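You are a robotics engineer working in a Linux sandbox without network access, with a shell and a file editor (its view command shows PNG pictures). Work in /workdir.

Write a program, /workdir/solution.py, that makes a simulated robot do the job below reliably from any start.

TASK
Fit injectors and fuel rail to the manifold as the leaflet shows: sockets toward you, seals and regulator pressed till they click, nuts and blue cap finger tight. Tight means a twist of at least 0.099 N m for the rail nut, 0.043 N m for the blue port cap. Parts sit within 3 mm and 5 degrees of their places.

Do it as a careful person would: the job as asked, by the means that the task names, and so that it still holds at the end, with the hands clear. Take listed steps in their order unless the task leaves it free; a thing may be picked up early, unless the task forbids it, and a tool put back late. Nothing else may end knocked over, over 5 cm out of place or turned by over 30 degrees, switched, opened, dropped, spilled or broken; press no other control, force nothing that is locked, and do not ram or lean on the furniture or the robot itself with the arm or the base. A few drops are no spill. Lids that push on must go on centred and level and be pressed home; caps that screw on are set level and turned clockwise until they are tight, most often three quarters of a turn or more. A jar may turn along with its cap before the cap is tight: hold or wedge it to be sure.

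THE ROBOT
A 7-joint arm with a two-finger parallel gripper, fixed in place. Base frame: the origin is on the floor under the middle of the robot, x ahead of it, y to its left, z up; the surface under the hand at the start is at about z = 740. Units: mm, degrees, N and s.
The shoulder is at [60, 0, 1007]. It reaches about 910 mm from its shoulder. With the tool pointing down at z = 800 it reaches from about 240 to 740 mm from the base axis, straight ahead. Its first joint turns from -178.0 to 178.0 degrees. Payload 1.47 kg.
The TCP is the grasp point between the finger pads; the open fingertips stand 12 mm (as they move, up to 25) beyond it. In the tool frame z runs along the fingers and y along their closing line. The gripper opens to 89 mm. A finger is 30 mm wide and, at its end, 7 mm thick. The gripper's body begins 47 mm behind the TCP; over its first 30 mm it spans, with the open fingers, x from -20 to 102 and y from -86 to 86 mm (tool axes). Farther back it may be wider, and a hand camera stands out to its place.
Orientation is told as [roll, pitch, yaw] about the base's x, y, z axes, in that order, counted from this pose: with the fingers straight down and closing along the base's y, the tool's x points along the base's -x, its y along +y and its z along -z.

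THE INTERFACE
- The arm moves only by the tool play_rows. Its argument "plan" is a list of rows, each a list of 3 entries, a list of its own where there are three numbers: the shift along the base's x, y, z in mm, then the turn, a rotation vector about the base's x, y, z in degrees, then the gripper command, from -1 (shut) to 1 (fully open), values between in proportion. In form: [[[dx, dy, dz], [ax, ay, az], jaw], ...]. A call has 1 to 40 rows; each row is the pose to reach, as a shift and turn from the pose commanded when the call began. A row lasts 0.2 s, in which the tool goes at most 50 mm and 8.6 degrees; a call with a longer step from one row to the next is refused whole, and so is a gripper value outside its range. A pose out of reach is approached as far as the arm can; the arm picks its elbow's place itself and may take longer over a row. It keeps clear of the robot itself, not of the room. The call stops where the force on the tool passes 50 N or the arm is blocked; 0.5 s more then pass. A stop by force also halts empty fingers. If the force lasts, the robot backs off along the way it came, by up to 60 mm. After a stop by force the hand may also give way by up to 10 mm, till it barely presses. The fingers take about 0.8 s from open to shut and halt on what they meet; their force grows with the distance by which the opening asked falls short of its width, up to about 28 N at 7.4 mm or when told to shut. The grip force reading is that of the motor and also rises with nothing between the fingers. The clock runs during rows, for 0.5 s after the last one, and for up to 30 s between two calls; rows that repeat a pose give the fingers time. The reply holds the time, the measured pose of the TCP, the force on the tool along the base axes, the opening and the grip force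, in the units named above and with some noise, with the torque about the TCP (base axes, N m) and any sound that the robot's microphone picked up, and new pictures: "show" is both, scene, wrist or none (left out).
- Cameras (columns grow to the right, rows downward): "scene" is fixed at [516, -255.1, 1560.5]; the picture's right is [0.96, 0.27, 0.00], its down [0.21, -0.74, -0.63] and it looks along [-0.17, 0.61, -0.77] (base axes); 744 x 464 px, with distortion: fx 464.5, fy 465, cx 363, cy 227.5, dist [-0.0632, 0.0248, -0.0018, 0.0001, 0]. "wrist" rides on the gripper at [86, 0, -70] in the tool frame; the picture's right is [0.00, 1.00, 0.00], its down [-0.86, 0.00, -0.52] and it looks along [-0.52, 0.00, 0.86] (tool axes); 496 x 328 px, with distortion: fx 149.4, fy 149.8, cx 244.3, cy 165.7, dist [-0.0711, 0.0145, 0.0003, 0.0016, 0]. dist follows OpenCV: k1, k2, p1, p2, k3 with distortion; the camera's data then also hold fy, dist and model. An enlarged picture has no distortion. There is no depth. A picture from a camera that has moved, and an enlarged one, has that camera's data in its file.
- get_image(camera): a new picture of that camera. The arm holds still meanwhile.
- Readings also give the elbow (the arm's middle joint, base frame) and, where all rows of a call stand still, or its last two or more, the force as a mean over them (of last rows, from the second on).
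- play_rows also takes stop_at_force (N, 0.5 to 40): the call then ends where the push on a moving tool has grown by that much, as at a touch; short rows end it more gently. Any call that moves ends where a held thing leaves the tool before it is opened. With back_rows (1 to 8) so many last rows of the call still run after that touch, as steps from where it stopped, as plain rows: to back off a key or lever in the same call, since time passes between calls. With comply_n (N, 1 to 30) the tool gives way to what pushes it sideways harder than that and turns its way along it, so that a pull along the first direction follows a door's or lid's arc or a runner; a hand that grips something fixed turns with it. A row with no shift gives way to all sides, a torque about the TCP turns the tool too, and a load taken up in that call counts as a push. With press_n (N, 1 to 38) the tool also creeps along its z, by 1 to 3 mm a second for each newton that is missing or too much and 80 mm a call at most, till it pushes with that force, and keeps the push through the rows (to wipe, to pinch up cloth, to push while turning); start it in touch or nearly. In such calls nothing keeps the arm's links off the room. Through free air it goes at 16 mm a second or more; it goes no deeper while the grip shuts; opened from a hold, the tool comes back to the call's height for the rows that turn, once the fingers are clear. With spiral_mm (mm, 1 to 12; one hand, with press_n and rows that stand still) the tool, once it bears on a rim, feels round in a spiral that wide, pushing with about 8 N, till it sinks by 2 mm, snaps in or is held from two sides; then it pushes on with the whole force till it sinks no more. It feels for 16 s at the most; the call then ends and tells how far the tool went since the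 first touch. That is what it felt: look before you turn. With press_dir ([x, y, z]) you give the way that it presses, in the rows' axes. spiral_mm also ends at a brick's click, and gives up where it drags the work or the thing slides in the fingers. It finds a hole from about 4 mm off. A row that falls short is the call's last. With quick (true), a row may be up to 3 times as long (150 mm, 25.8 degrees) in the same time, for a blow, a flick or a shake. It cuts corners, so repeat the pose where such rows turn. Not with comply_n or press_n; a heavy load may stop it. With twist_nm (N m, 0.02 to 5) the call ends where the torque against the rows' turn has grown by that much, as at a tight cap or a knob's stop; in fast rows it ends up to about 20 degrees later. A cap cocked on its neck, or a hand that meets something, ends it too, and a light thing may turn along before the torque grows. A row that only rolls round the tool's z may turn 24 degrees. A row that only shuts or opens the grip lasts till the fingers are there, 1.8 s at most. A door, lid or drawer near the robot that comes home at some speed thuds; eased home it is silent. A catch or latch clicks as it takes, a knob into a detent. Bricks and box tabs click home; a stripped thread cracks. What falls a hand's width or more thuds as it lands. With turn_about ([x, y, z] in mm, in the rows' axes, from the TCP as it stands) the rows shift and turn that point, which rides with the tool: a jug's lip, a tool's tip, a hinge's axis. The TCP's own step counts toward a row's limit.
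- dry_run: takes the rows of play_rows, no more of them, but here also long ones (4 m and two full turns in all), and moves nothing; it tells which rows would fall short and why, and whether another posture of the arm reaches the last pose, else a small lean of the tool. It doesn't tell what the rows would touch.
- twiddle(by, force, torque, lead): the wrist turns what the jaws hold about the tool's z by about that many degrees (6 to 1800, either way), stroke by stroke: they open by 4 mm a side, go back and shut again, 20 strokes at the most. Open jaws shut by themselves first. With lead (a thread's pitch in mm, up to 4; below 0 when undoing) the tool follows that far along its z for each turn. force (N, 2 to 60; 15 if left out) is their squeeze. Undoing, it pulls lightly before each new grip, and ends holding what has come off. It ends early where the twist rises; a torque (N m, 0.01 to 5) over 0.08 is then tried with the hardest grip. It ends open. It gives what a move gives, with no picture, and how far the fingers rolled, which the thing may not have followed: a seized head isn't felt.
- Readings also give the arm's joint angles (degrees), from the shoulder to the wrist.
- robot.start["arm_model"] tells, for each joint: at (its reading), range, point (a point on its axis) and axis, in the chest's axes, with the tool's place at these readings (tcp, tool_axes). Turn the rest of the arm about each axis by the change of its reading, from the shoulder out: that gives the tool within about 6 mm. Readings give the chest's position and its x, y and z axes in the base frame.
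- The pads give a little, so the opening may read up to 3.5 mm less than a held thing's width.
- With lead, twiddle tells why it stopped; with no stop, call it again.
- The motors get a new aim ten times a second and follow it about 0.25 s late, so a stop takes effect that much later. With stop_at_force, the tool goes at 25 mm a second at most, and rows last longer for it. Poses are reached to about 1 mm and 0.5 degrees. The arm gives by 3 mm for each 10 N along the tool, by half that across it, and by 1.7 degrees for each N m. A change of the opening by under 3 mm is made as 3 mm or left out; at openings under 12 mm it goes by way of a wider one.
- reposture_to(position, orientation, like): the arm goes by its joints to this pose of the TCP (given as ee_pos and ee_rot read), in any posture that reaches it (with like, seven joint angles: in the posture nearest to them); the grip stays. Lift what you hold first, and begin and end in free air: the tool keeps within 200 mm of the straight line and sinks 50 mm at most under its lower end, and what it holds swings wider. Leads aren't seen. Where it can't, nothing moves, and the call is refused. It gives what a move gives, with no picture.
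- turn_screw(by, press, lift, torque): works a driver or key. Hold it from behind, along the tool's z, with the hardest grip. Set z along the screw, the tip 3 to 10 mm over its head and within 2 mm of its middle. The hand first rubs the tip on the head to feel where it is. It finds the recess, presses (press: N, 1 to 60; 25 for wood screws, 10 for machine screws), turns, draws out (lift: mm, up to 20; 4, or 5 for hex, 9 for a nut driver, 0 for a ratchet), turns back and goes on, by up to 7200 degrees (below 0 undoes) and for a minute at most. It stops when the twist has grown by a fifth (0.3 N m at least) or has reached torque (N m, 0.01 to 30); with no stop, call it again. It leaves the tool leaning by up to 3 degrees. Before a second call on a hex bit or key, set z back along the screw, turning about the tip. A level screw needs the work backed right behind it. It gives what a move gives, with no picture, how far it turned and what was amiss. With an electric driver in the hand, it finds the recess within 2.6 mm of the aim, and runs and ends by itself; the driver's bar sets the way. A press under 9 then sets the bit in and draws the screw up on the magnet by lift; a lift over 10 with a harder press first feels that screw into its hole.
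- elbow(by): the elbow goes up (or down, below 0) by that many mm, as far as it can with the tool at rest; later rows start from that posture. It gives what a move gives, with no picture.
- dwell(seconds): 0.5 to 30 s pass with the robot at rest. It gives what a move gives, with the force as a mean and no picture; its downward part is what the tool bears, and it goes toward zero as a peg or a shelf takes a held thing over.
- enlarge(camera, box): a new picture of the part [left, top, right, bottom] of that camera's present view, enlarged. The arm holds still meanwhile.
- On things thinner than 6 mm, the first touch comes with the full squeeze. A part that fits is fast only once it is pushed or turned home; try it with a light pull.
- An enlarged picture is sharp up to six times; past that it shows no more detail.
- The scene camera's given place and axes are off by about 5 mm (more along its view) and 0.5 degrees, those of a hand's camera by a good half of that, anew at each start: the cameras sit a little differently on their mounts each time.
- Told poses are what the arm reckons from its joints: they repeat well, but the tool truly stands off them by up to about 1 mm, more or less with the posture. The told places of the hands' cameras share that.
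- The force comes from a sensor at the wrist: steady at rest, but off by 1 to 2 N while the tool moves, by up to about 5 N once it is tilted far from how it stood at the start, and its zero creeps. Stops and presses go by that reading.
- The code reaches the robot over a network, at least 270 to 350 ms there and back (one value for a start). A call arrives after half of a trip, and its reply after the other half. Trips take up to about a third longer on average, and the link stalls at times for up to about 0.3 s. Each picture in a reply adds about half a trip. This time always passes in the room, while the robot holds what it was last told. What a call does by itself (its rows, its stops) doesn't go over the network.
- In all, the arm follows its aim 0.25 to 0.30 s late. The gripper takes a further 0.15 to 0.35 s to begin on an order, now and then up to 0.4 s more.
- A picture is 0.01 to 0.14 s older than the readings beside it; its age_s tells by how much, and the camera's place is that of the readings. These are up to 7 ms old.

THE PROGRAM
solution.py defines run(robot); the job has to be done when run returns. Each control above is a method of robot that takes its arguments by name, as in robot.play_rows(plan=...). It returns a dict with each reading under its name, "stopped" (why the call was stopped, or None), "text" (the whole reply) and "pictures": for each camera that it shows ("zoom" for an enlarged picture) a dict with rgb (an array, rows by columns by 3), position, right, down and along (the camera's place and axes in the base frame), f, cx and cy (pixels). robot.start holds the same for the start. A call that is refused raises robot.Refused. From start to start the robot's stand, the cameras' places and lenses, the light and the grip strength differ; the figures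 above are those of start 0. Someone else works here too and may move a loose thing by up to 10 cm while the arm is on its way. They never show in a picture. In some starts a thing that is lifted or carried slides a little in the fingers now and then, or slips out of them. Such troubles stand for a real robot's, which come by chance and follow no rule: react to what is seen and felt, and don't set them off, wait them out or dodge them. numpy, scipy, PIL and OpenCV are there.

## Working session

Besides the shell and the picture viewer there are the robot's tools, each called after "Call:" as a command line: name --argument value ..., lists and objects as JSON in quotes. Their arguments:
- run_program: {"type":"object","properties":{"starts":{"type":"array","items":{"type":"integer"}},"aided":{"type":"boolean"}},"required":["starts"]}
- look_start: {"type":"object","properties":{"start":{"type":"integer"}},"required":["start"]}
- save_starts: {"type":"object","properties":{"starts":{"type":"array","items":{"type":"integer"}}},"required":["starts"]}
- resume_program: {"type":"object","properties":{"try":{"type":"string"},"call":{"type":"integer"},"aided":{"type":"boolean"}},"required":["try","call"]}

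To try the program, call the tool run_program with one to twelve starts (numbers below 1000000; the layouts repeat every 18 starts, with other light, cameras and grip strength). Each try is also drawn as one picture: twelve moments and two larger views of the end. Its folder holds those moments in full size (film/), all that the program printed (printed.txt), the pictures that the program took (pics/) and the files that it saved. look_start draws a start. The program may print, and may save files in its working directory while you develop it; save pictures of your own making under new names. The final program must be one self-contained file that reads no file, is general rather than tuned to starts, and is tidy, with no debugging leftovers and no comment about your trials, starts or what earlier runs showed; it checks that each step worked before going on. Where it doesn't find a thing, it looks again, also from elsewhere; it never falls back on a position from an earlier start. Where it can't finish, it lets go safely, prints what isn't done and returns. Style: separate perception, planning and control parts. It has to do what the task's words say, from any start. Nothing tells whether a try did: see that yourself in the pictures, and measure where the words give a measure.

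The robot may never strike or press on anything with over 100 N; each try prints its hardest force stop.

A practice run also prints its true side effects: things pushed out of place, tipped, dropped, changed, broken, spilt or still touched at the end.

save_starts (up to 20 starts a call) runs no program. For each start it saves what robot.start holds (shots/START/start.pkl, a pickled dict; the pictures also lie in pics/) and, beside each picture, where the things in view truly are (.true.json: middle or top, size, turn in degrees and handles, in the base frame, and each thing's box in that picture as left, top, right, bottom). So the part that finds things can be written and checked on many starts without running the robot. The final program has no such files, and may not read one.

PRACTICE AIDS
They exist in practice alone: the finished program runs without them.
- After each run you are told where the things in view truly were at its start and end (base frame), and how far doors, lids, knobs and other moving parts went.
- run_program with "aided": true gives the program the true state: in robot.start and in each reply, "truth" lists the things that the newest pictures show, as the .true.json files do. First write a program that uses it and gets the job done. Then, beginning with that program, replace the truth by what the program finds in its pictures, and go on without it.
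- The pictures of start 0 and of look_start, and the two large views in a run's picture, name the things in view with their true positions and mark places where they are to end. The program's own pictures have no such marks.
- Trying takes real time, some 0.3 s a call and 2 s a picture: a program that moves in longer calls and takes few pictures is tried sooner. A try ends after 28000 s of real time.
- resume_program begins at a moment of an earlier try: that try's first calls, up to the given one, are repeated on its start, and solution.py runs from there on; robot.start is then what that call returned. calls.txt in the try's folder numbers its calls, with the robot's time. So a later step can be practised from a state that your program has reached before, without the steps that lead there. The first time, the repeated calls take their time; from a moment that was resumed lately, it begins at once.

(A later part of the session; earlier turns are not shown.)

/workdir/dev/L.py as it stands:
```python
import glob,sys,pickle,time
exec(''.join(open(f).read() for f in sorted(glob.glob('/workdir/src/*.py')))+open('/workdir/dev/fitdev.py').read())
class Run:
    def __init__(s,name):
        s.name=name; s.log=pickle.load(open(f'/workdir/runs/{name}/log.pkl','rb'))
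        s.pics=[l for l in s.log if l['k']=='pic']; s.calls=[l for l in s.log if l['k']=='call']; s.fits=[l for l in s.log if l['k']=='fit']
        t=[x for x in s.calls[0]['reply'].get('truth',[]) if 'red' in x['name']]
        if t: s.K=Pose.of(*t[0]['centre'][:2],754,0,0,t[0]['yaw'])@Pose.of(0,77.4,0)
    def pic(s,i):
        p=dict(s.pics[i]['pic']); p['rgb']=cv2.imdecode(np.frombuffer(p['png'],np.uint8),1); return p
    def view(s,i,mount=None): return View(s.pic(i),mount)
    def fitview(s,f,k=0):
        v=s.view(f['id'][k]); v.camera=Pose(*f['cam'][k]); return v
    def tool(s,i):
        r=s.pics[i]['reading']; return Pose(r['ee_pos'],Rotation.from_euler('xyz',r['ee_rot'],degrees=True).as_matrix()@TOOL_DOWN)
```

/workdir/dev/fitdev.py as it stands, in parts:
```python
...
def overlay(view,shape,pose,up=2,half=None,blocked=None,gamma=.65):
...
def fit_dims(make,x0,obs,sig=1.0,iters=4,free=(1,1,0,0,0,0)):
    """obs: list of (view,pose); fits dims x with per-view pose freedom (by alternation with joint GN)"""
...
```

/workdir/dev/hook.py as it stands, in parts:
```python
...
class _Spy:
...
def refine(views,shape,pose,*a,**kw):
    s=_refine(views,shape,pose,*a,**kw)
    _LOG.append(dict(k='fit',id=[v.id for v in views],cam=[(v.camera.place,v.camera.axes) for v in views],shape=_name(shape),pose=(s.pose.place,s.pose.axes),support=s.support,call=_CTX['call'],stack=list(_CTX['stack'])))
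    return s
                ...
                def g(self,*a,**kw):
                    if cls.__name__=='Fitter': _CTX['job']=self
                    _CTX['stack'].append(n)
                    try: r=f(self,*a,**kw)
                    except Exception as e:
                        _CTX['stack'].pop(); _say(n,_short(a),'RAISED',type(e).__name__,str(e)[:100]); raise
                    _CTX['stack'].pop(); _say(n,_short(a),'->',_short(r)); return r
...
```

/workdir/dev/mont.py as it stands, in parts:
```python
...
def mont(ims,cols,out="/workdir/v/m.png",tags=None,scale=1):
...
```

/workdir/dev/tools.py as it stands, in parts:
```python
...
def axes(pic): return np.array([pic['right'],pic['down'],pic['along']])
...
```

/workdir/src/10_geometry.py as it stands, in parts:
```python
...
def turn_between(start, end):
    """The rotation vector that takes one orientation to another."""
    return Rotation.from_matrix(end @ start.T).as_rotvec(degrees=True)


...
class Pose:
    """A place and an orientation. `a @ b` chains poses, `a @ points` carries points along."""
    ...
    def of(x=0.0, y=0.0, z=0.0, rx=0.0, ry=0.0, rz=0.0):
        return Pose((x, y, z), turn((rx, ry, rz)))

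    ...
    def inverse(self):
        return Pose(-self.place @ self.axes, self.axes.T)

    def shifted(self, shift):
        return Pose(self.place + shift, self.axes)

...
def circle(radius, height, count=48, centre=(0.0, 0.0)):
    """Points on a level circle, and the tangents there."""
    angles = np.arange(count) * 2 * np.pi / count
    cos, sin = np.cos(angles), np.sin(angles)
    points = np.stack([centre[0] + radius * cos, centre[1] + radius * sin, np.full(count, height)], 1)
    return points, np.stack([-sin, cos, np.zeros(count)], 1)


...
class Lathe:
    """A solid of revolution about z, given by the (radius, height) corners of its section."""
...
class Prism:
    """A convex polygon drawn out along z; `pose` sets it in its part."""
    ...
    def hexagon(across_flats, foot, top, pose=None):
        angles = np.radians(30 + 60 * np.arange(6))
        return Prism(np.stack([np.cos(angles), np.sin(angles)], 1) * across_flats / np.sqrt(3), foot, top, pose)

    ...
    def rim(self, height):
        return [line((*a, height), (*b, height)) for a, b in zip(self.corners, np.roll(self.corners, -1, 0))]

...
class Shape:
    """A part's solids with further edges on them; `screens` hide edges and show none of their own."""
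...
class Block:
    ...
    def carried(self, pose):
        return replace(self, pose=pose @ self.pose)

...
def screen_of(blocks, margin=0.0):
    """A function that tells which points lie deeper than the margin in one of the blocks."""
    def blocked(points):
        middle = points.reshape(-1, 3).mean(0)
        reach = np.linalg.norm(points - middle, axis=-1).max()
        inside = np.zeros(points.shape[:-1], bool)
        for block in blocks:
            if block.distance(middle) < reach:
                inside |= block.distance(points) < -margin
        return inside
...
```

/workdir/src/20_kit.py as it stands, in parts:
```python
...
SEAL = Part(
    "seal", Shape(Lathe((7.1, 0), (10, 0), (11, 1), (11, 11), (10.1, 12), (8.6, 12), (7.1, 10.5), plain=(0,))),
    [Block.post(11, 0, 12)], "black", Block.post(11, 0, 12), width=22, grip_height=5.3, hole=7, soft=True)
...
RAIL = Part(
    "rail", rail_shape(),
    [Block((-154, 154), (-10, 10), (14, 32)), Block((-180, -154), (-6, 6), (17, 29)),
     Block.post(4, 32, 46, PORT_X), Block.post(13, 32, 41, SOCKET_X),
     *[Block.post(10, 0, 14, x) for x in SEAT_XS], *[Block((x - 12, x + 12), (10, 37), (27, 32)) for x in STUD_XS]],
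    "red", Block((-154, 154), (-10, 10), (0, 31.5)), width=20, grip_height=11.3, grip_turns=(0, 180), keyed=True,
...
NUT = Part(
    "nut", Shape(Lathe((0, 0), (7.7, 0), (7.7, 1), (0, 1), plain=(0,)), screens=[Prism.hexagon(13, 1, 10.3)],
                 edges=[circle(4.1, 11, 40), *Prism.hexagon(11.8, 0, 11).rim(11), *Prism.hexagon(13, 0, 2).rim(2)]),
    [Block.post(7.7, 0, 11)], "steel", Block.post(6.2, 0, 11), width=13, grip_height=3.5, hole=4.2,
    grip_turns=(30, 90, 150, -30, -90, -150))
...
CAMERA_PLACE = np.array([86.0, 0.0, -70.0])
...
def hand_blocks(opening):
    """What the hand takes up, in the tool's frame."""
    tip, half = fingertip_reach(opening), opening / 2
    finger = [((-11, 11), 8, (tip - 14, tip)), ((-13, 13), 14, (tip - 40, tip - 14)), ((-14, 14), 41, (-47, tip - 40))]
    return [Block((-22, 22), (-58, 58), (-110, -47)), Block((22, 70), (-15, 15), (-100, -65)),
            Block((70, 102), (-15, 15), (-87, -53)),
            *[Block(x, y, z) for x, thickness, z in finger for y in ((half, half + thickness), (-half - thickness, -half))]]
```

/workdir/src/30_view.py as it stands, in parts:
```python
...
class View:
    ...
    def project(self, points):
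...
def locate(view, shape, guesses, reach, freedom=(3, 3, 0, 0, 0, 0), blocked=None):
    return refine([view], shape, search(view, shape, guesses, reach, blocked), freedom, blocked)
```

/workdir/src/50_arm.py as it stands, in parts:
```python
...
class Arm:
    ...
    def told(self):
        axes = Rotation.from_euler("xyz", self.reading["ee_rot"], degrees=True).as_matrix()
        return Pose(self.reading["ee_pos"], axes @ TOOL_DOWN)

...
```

View /workdir/v/m.png

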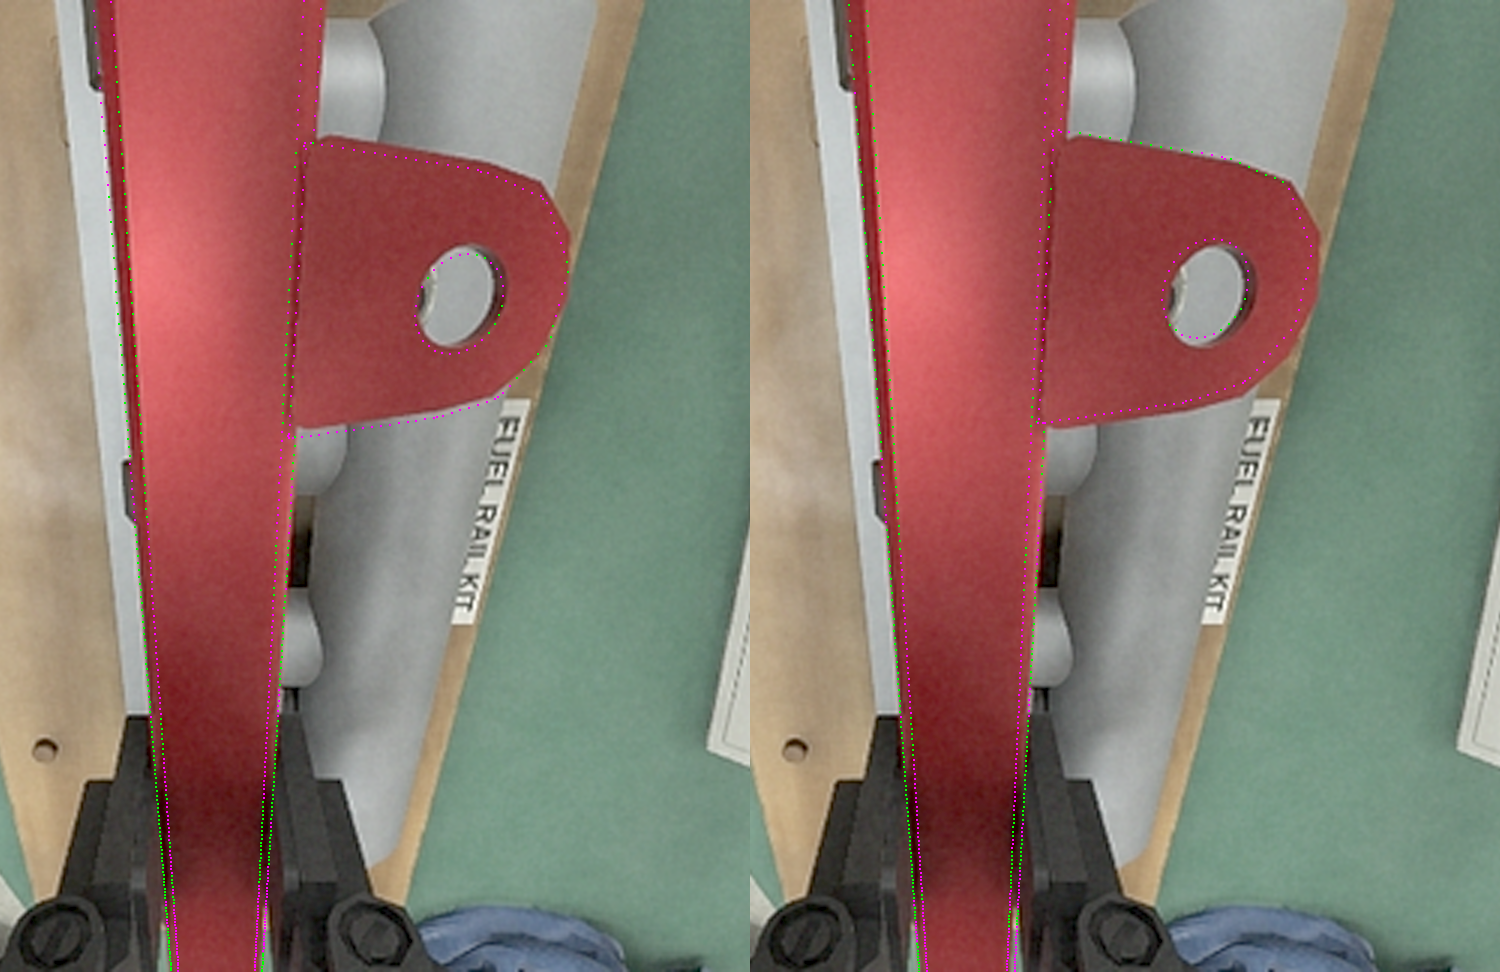

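```bash
cd /workdir; cat > dev/t2.py <<'E'
exec(open('/workdir/dev/L.py').read())
class Squeezed:
    def __init__(s,shape,share): s.shape=shape; s.scale=np.array([share,1,1])
    def outline(s,eye,blocked=None):
        p,t=s.shape.outline(eye/s.scale,blocked and (lambda q: blocked(q*s.scale))); return p*s.scale,t*s.scale
def held(R,i):
    f=[f for f in R.fits if i in f['id']][-1]; v=R.fitview(f)
    tool=R.tool(i); tool=tool.shifted(v.told.place-tool@CAMERA_PLACE); return v,tool,f
A=np.array([[0,1,0],[1,0,0],[0,0,-1.]])
ims=[]
for run,i in [('016_start0',23),('016_start0',36),('016_start0',43),('016_start9',30),('016_start5',23),('016_start6',22),('016_start8',37),('016_start2',29)]:
    R=Run(run); v,tool,f=held(R,i); w=R.pics[i]['reading']['grip_width']
    ax=(tool.inverse()@Pose(*f['pose'])).axes.round(); g=Pose((0,0,30.6),ax)
    out=[]
    for wd in (18,19,20,21,22):
        sh=Squeezed(SEAL.shape,wd/22); fingers=screen_of([b.carried(tool) for b in hand_blocks(w+1)])
        s=locate(v,sh,[tool@g],(1,3,4),(.5,1,2,0,0,0),fingers); out.append((s.support,wd,(tool.inverse()@s.pose).place-g.place,sh,s))
    print(run,i,w,*[f'{o[1]}:{o[0]:.2f}{o[2]}' for o in out])
    b=max(out,key=lambda o:o[0]); ims.append(overlay(v,b[3],b[4].pose,up=1))
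R=Run('016_start2')
for i in (110,117):
    v,tool,f=held(R,i); ax=(tool.inverse()@Pose(*f['pose'])).axes.round(); g=Pose((0,0,28.4),ax)
    s=locate(v,NUT.shape,[tool@g],(1,3,4),(.5,1,2,0,0,0),screen_of([b.carried(tool) for b in hand_blocks(14)])); print(i,s.support,(tool.inverse()@s.pose).place-g.place)
ims.append(overlay(v,NUT.shape,s.pose,up=2)[100:428,250:746])
mont(ims,3)
E
python dev/t2.py
```

```text
016_start0 23 18.8 18:0.46[ 3.89  0.19 -3.1 ] 19:0.79[0.2  0.2  1.04] 20:0.48[-0.93  0.17  2.23] 21:0.37[-2.83  0.23  4.35] 22:0.40[-0.11 -0.56  1.38]
016_start0 36 18.8 18:0.48[ 1.29 -0.23 -1.14] 19:0.80[ 1.1   0.14 -0.93] 20:0.66[-0.65  0.24  0.89] 21:0.46[-1.83  0.1   2.1 ] 22:0.44[ 0.71  1.03 -0.56]
016_start0 43 19.2 18:0.41[ 2.36 -0.01 -1.96] 19:0.81[0.48 0.21 0.11] 20:0.47[-0.93  0.06  1.57] 21:0.36[-2.48  0.25  3.32] 22:0.34[-1.12 -0.38  1.84]
016_start9 30 19.2 18:0.53[ 1.45 -0.22 -1.45] 19:0.83[ 0.79  0.09 -0.73] 20:0.56[-0.82  0.26  0.93] 21:0.40[-2.12  0.02  2.4 ] 22:0.36[-2.15 -0.45  2.31]
016_start5 23 20.6 18:0.38[ 0.52 -0.07 -0.58] 19:0.38[ 0.37 -0.35 -0.4 ] 20:0.46[ 0.08 -0.43 -0.04] 21:0.53[ 0.48  0.11 -0.51] 22:0.70[-0.92  0.08  1.05]
016_start6 22 20.4 18:0.38[0.76 0.35 0.11] 19:0.33[ 1.84 -0.74 -0.78] 20:0.41[ 1.15 -0.29 -0.35] 21:0.55[0.77 0.03 0.1 ] 22:0.72[-0.37  0.17  1.33]
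016_start8 37 21.1 18:0.32[ 3.58 -1.06 -2.08] 19:0.33[ 1.66 -0.74  0.54] 20:0.43[ 2.24 -0.23  0.05] 21:0.53[ 2.35  0.27 -0.08] 22:0.70[0.28 0.23 2.24]
016_start2 29 22.0 18:0.32[-0.65 -0.81  0.74] 19:0.32[-0.6  -0.74  0.71] 20:0.44[ 0.79 -0.08 -0.8 ] 21:0.48[ 2.43  0.5  -2.52] 22:0.80[ 0.46  0.6  -0.46]
110 0.5333333333333333 [ 1.11  0.45 -1.08]
117 0.5416666666666666 [ 1.26  0.55 -1.03]
```

View /workdir/v/m.png

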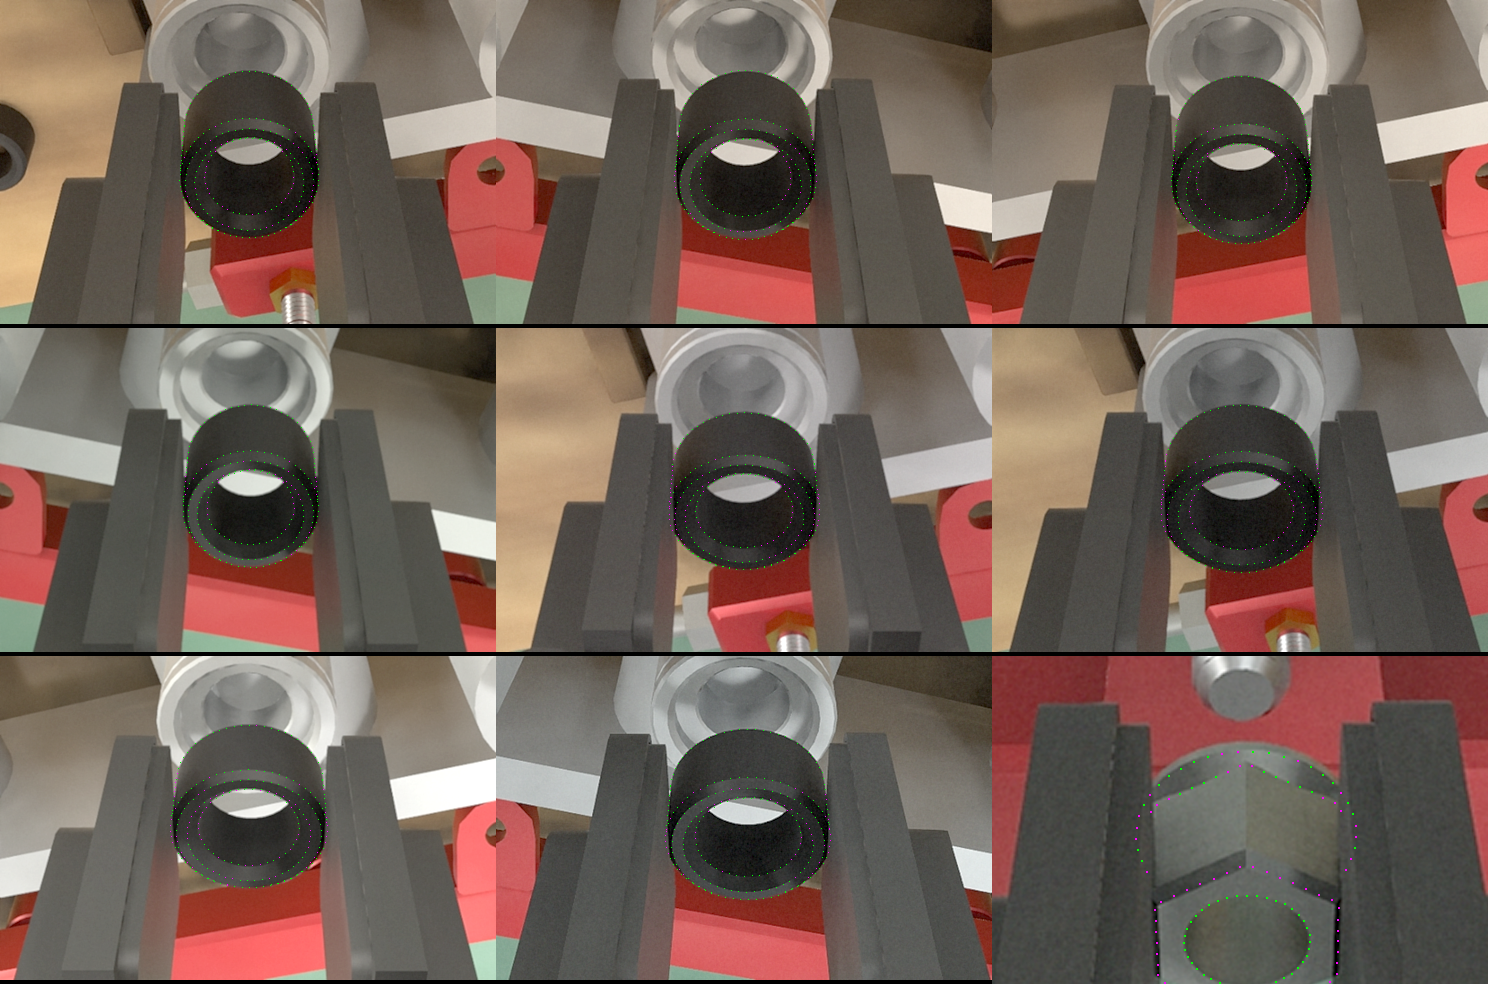

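```bash
cd /workdir; cat runs/016_start4/trace.txt; head -5 runs/016_start0/trace.txt | cut -c1-250; python - <<'E'
exec(open('/workdir/dev/L.py').read())
R=Run('016_start4')
for f in R.fits: print(f['id'],round(f['support'],2),(R.K.inverse()@Pose(*f['pose'])).place)
ims=[overlay(R.fitview(f),eval(f['shape']),Pose(*f['pose']),up=1,gamma=1) for f in R.fits[:6]]
R=Run('016_start0'); ids=[i for i,p in enumerate(R.pics) if p['stack'][-1:]==['survey']]; print(ids)
mont(ims+[R.pic(i)['rgb'] for i in ids[:3]],3)
E
```

```text
[4 9s] find_manifold () -> S(P[0. 0. 0.]h0.0l0.0,0.91,#2)
[28 46s] calibrate () RAISED Mishap the seat is not seen clearly enough to calibrate the camera
[30 46s] real 51 s
[4 8s] find_manifold () -> S(P[0. 0. 0.]h0.0l0.0,0.88,#2)
[30 51s] calibrate () -> (0.18,12,[-0.36 -1.69  2.59])
[36 63s] survey () -> (rai,inj,inj,inj,inj,reg,spa,spa,sea,nut,nut)
[40 80s] measure_slot (seal 1) -> P[-125.37   -0.2    57.28]h-0.0l0.0
[45 93s]  examine (sealP[-206.75   99.9     0.  ]h-0.0l0.0,ndarray) -> S(P[-206.47  100.17   -0.7 ]h-0.0l0.0,0.84,#21)
[2] 0.91 [ 3.73 -3.49 -5.82]
[3] 0.99 [129.46  -3.88  55.59]
[4] 0.95 [128.93  -4.61  58.02]
[5] 0.94 [129.61  -2.71  55.94]
[6] 0.98 [128.89  -4.13  56.29]
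[7] 0.36 [128.45   2.47  57.05]
[8] 0.78 [129.5    3.03  57.02]
[9] 0.89 [127.66  -3.68  56.33]
[10] 0.31 [124.61  -1.87  57.98]
[11] 0.34 [122.13  -2.81  55.57]
[12] 0.48 [121.86  -3.06  53.65]
[13] 1.0 [123.21  -2.17  54.74]
[14] 0.41 [123.17  -1.    57.78]
[16, 17, 18, 28, 29, 30, 31, 32, 33]
```

View /workdir/v/m.png

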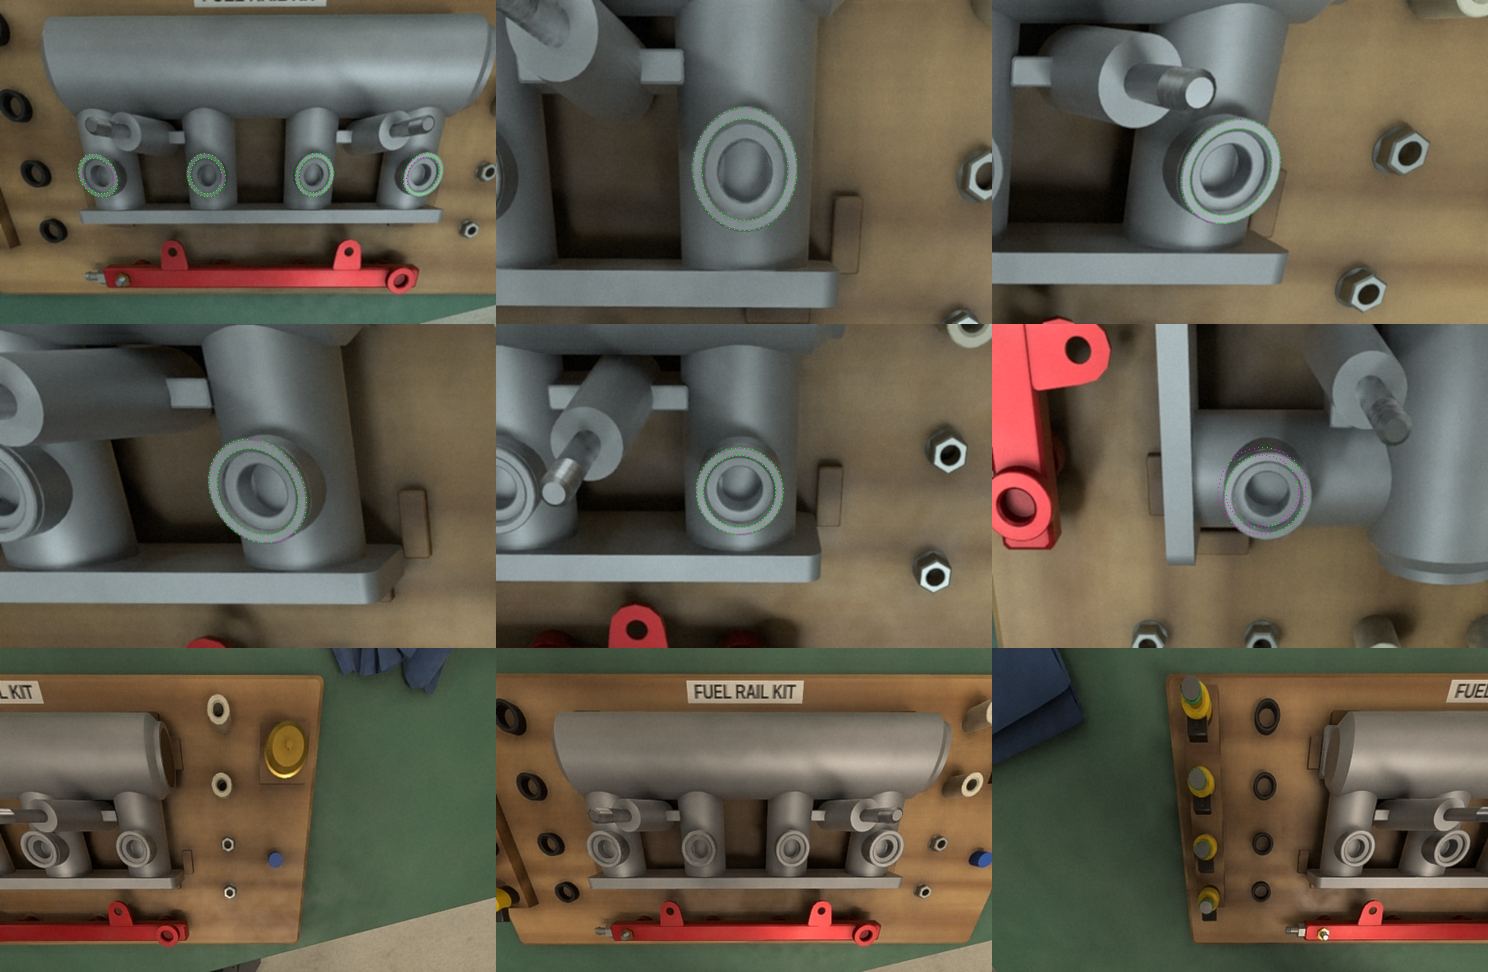

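```bash
cd /workdir; python - <<'E'
exec(open('/workdir/dev/L.py').read())
R=Run('016_start2')
fs=[f for f in R.fits if f['shape']=='NUT.shape' and (len(f['id'])==2 or 'look_at_load' in f['stack'])]
print([(f['id'],round(f['support'],2),f['stack'][-2:]) for f in fs])
ims=[]
for f in fs[1:4]:
    for k in range(len(f['id'])):
        v=R.fitview(f,k); c=v.project(Pose(*f['pose'])@(0,0,5)).astype(int); im=np.clip((v.rgb/255.)**.7*280,0,255).astype(np.uint8)
        ims.append(cv2.resize(np.pad(im,((80,80),(80,80),(0,0)))[c[1]:c[1]+160,c[0]:c[0]+160],None,fx=3,fy=3,interpolation=cv2.INTER_CUBIC))
mont(ims,3)
E
```

```text
[([103, 104], np.float64(0.77), ['pick_up', 'examine']), ([108, 109], np.float64(0.65), ['pick_up', 'examine']), ([110], np.float64(0.66), ['check_load', 'look_at_load']), ([111, 112], np.float64(0.6), ['inspect', 'examine']), ([115, 116], np.float64(0.57), ['pick_up', 'examine']), ([117], np.float64(0.7), ['check_load', 'look_at_load']), ([118, 119], np.float64(0.49), ['inspect', 'examine'])]
```

View /workdir/v/m.png

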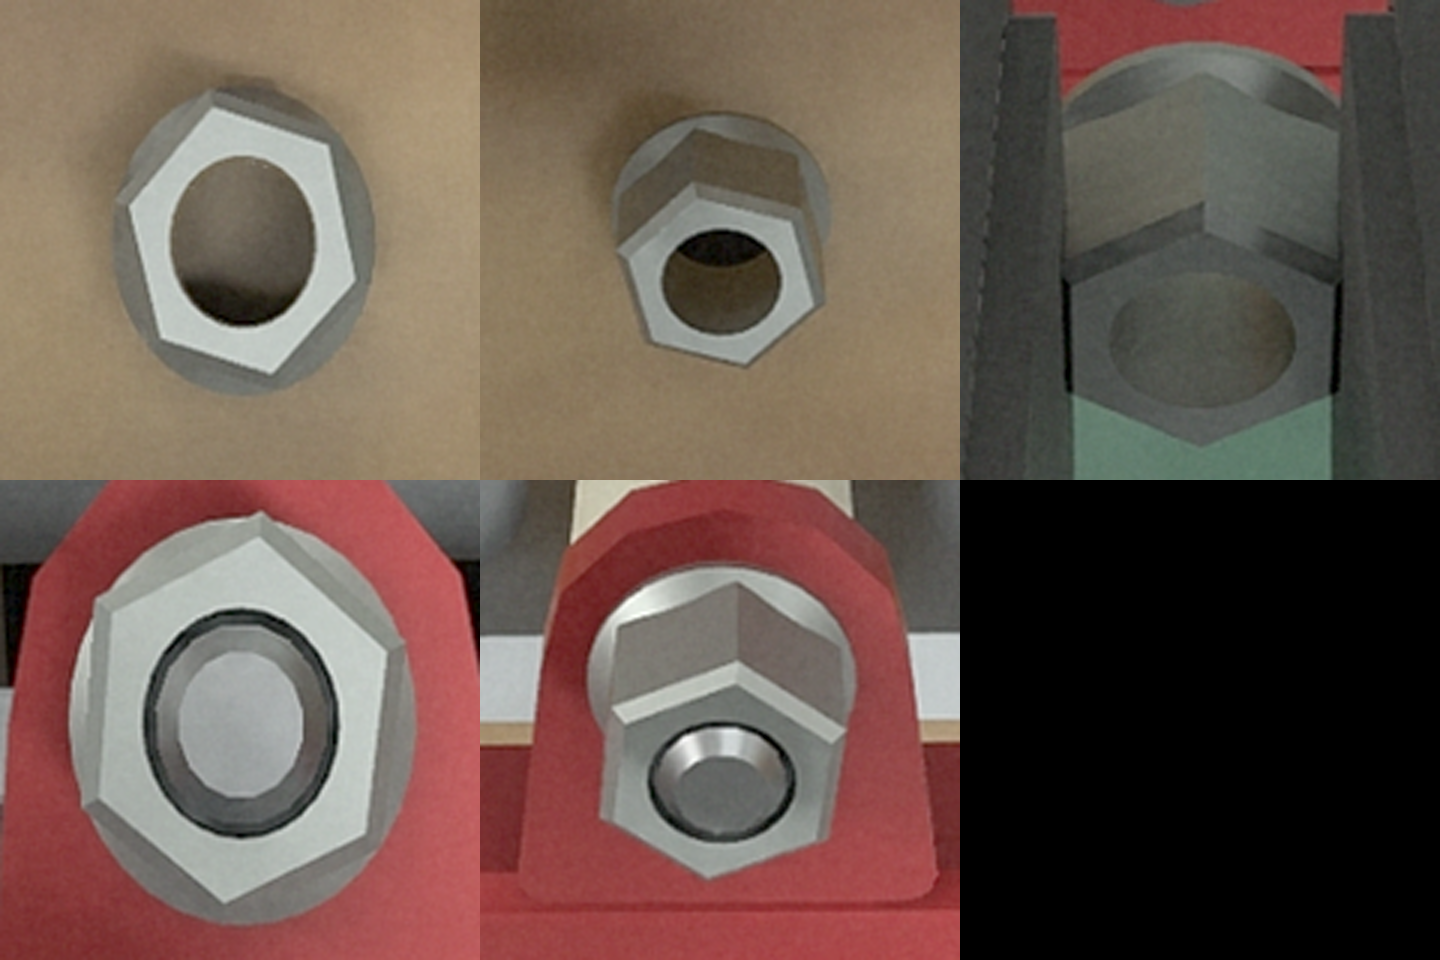

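```bash
cd /workdir; cat > dev/t3.py <<'E'
exec(open('/workdir/dev/L.py').read())
R=Run('016_start2')
def nut(hole,af,top,af2,zc,zl,rf,zf):
    return Shape(Lathe((0,0),(rf,0),(rf,zf),(0,zf),plain=(0,)),screens=[Prism.hexagon(af2,zf,zc)],
      edges=[circle(hole,top,40),*Prism.hexagon(af,0,11).rim(top),*Prism.hexagon(af2,0,2).rim(zc),*Prism.hexagon(af2,0,2).rim(zl)])
fs=[f for f in R.fits if f['shape']=='NUT.shape' and len(f['id'])==2]
obs=[]
for f in fs:
    p=Pose(*f['pose']); p=Pose.of(*p.place,rz=p.heading)
    for k in range(2): obs.append((R.fitview(f,k),p))
x=[4.1,11.8,11,13,10.2,1.8,7.7,.8]
for it in range(3):
    x,ps=fit_dims(nut,x,obs,free=(1,1,0,0,0,1),iters=3); sh=nut(*x)
    new=[]
    for j in range(0,len(obs),2):
        s=refine([obs[j][0],obs[j+1][0]],sh,obs[j][1],(3,3,2,0,0,5)); new+=[(obs[j][0],s.pose),(obs[j+1][0],s.pose)]
        if it==2: print(round(s.support,2),(R.K.inverse()@s.pose).place)
    obs=new
for i in (110,117):
    f=[f for f in R.fits if i in f['id']][-1]; v=R.fitview(f); tool=R.tool(i); tool=tool.shifted(v.told.place-tool@CAMERA_PLACE)
    ax=(tool.inverse()@Pose(*f['pose'])).axes.round(); g=Pose((0,0,28.4),ax)
    s=locate(v,sh,[tool@g],(1,3,4),(.5,1,2,0,0,0),screen_of([b.carried(tool) for b in hand_blocks(14)])); print(i,s.support,(tool.inverse()@s.pose).place-g.place)
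ims=[overlay(v,sh,p,up=3,half=240) for v,p in obs[2:6]]+[overlay(v,sh,s.pose,up=3,half=240)]
# ear
f=[f for f in R.fits if 98 in f['id']][-1]; v=R.fitview(f); tool=R.tool(98); tool=tool.shifted(v.told.place-tool@CAMERA_PLACE)
g=Pose((-0.42,0.4,36.05),np.diag([-1.,1,-1]))
ear=Shape(edges=[*[e for s in RAIL.shape.solids[1:3] for e in s.rim(32)[1:]],*RAIL.shape.edges])
s=locate(v,ear,[tool@g@Pose.of(ry=a) for a in range(-6,7)],(4,1,0),(2,.5,0,0,4,0)); q=tool.inverse()@s.pose; print(s.support,q.place-g.place,turn_between(g.axes,q.axes))
ims.append(overlay(v,ear,s.pose,up=3)[50:530,650:1130])
mont(ims,3)
E
python dev/t3.py
```

```text
dims [4.09, 11.42, 11.66, 12.95, 10.67, 2.38, 7.87, 1.43] res 0.16 1528
dims [4.09, 11.41, 12.18, 12.95, 11.19, 2.89, 7.87, 1.96] res 0.14 1543
dims [4.09, 11.41, 12.7, 12.95, 11.71, 3.41, 7.87, 2.48] res 0.14 1542
0.79 [207.65 -48.62  -1.55]
0.83 [258.18 -54.81  -2.35]
0.89 [-83.15  28.75 138.73]
0.54 [207.73   1.58  -1.61]
0.61 [ 85.07  28.1  139.17]
110 0.7672955974842768 [0.37 0.46 1.28]
117 0.7345679012345679 [0.6  0.54 1.27]
0.8316831683168316 [ 0.7   0.24 -0.  ] [0.   0.06 0.  ]
```

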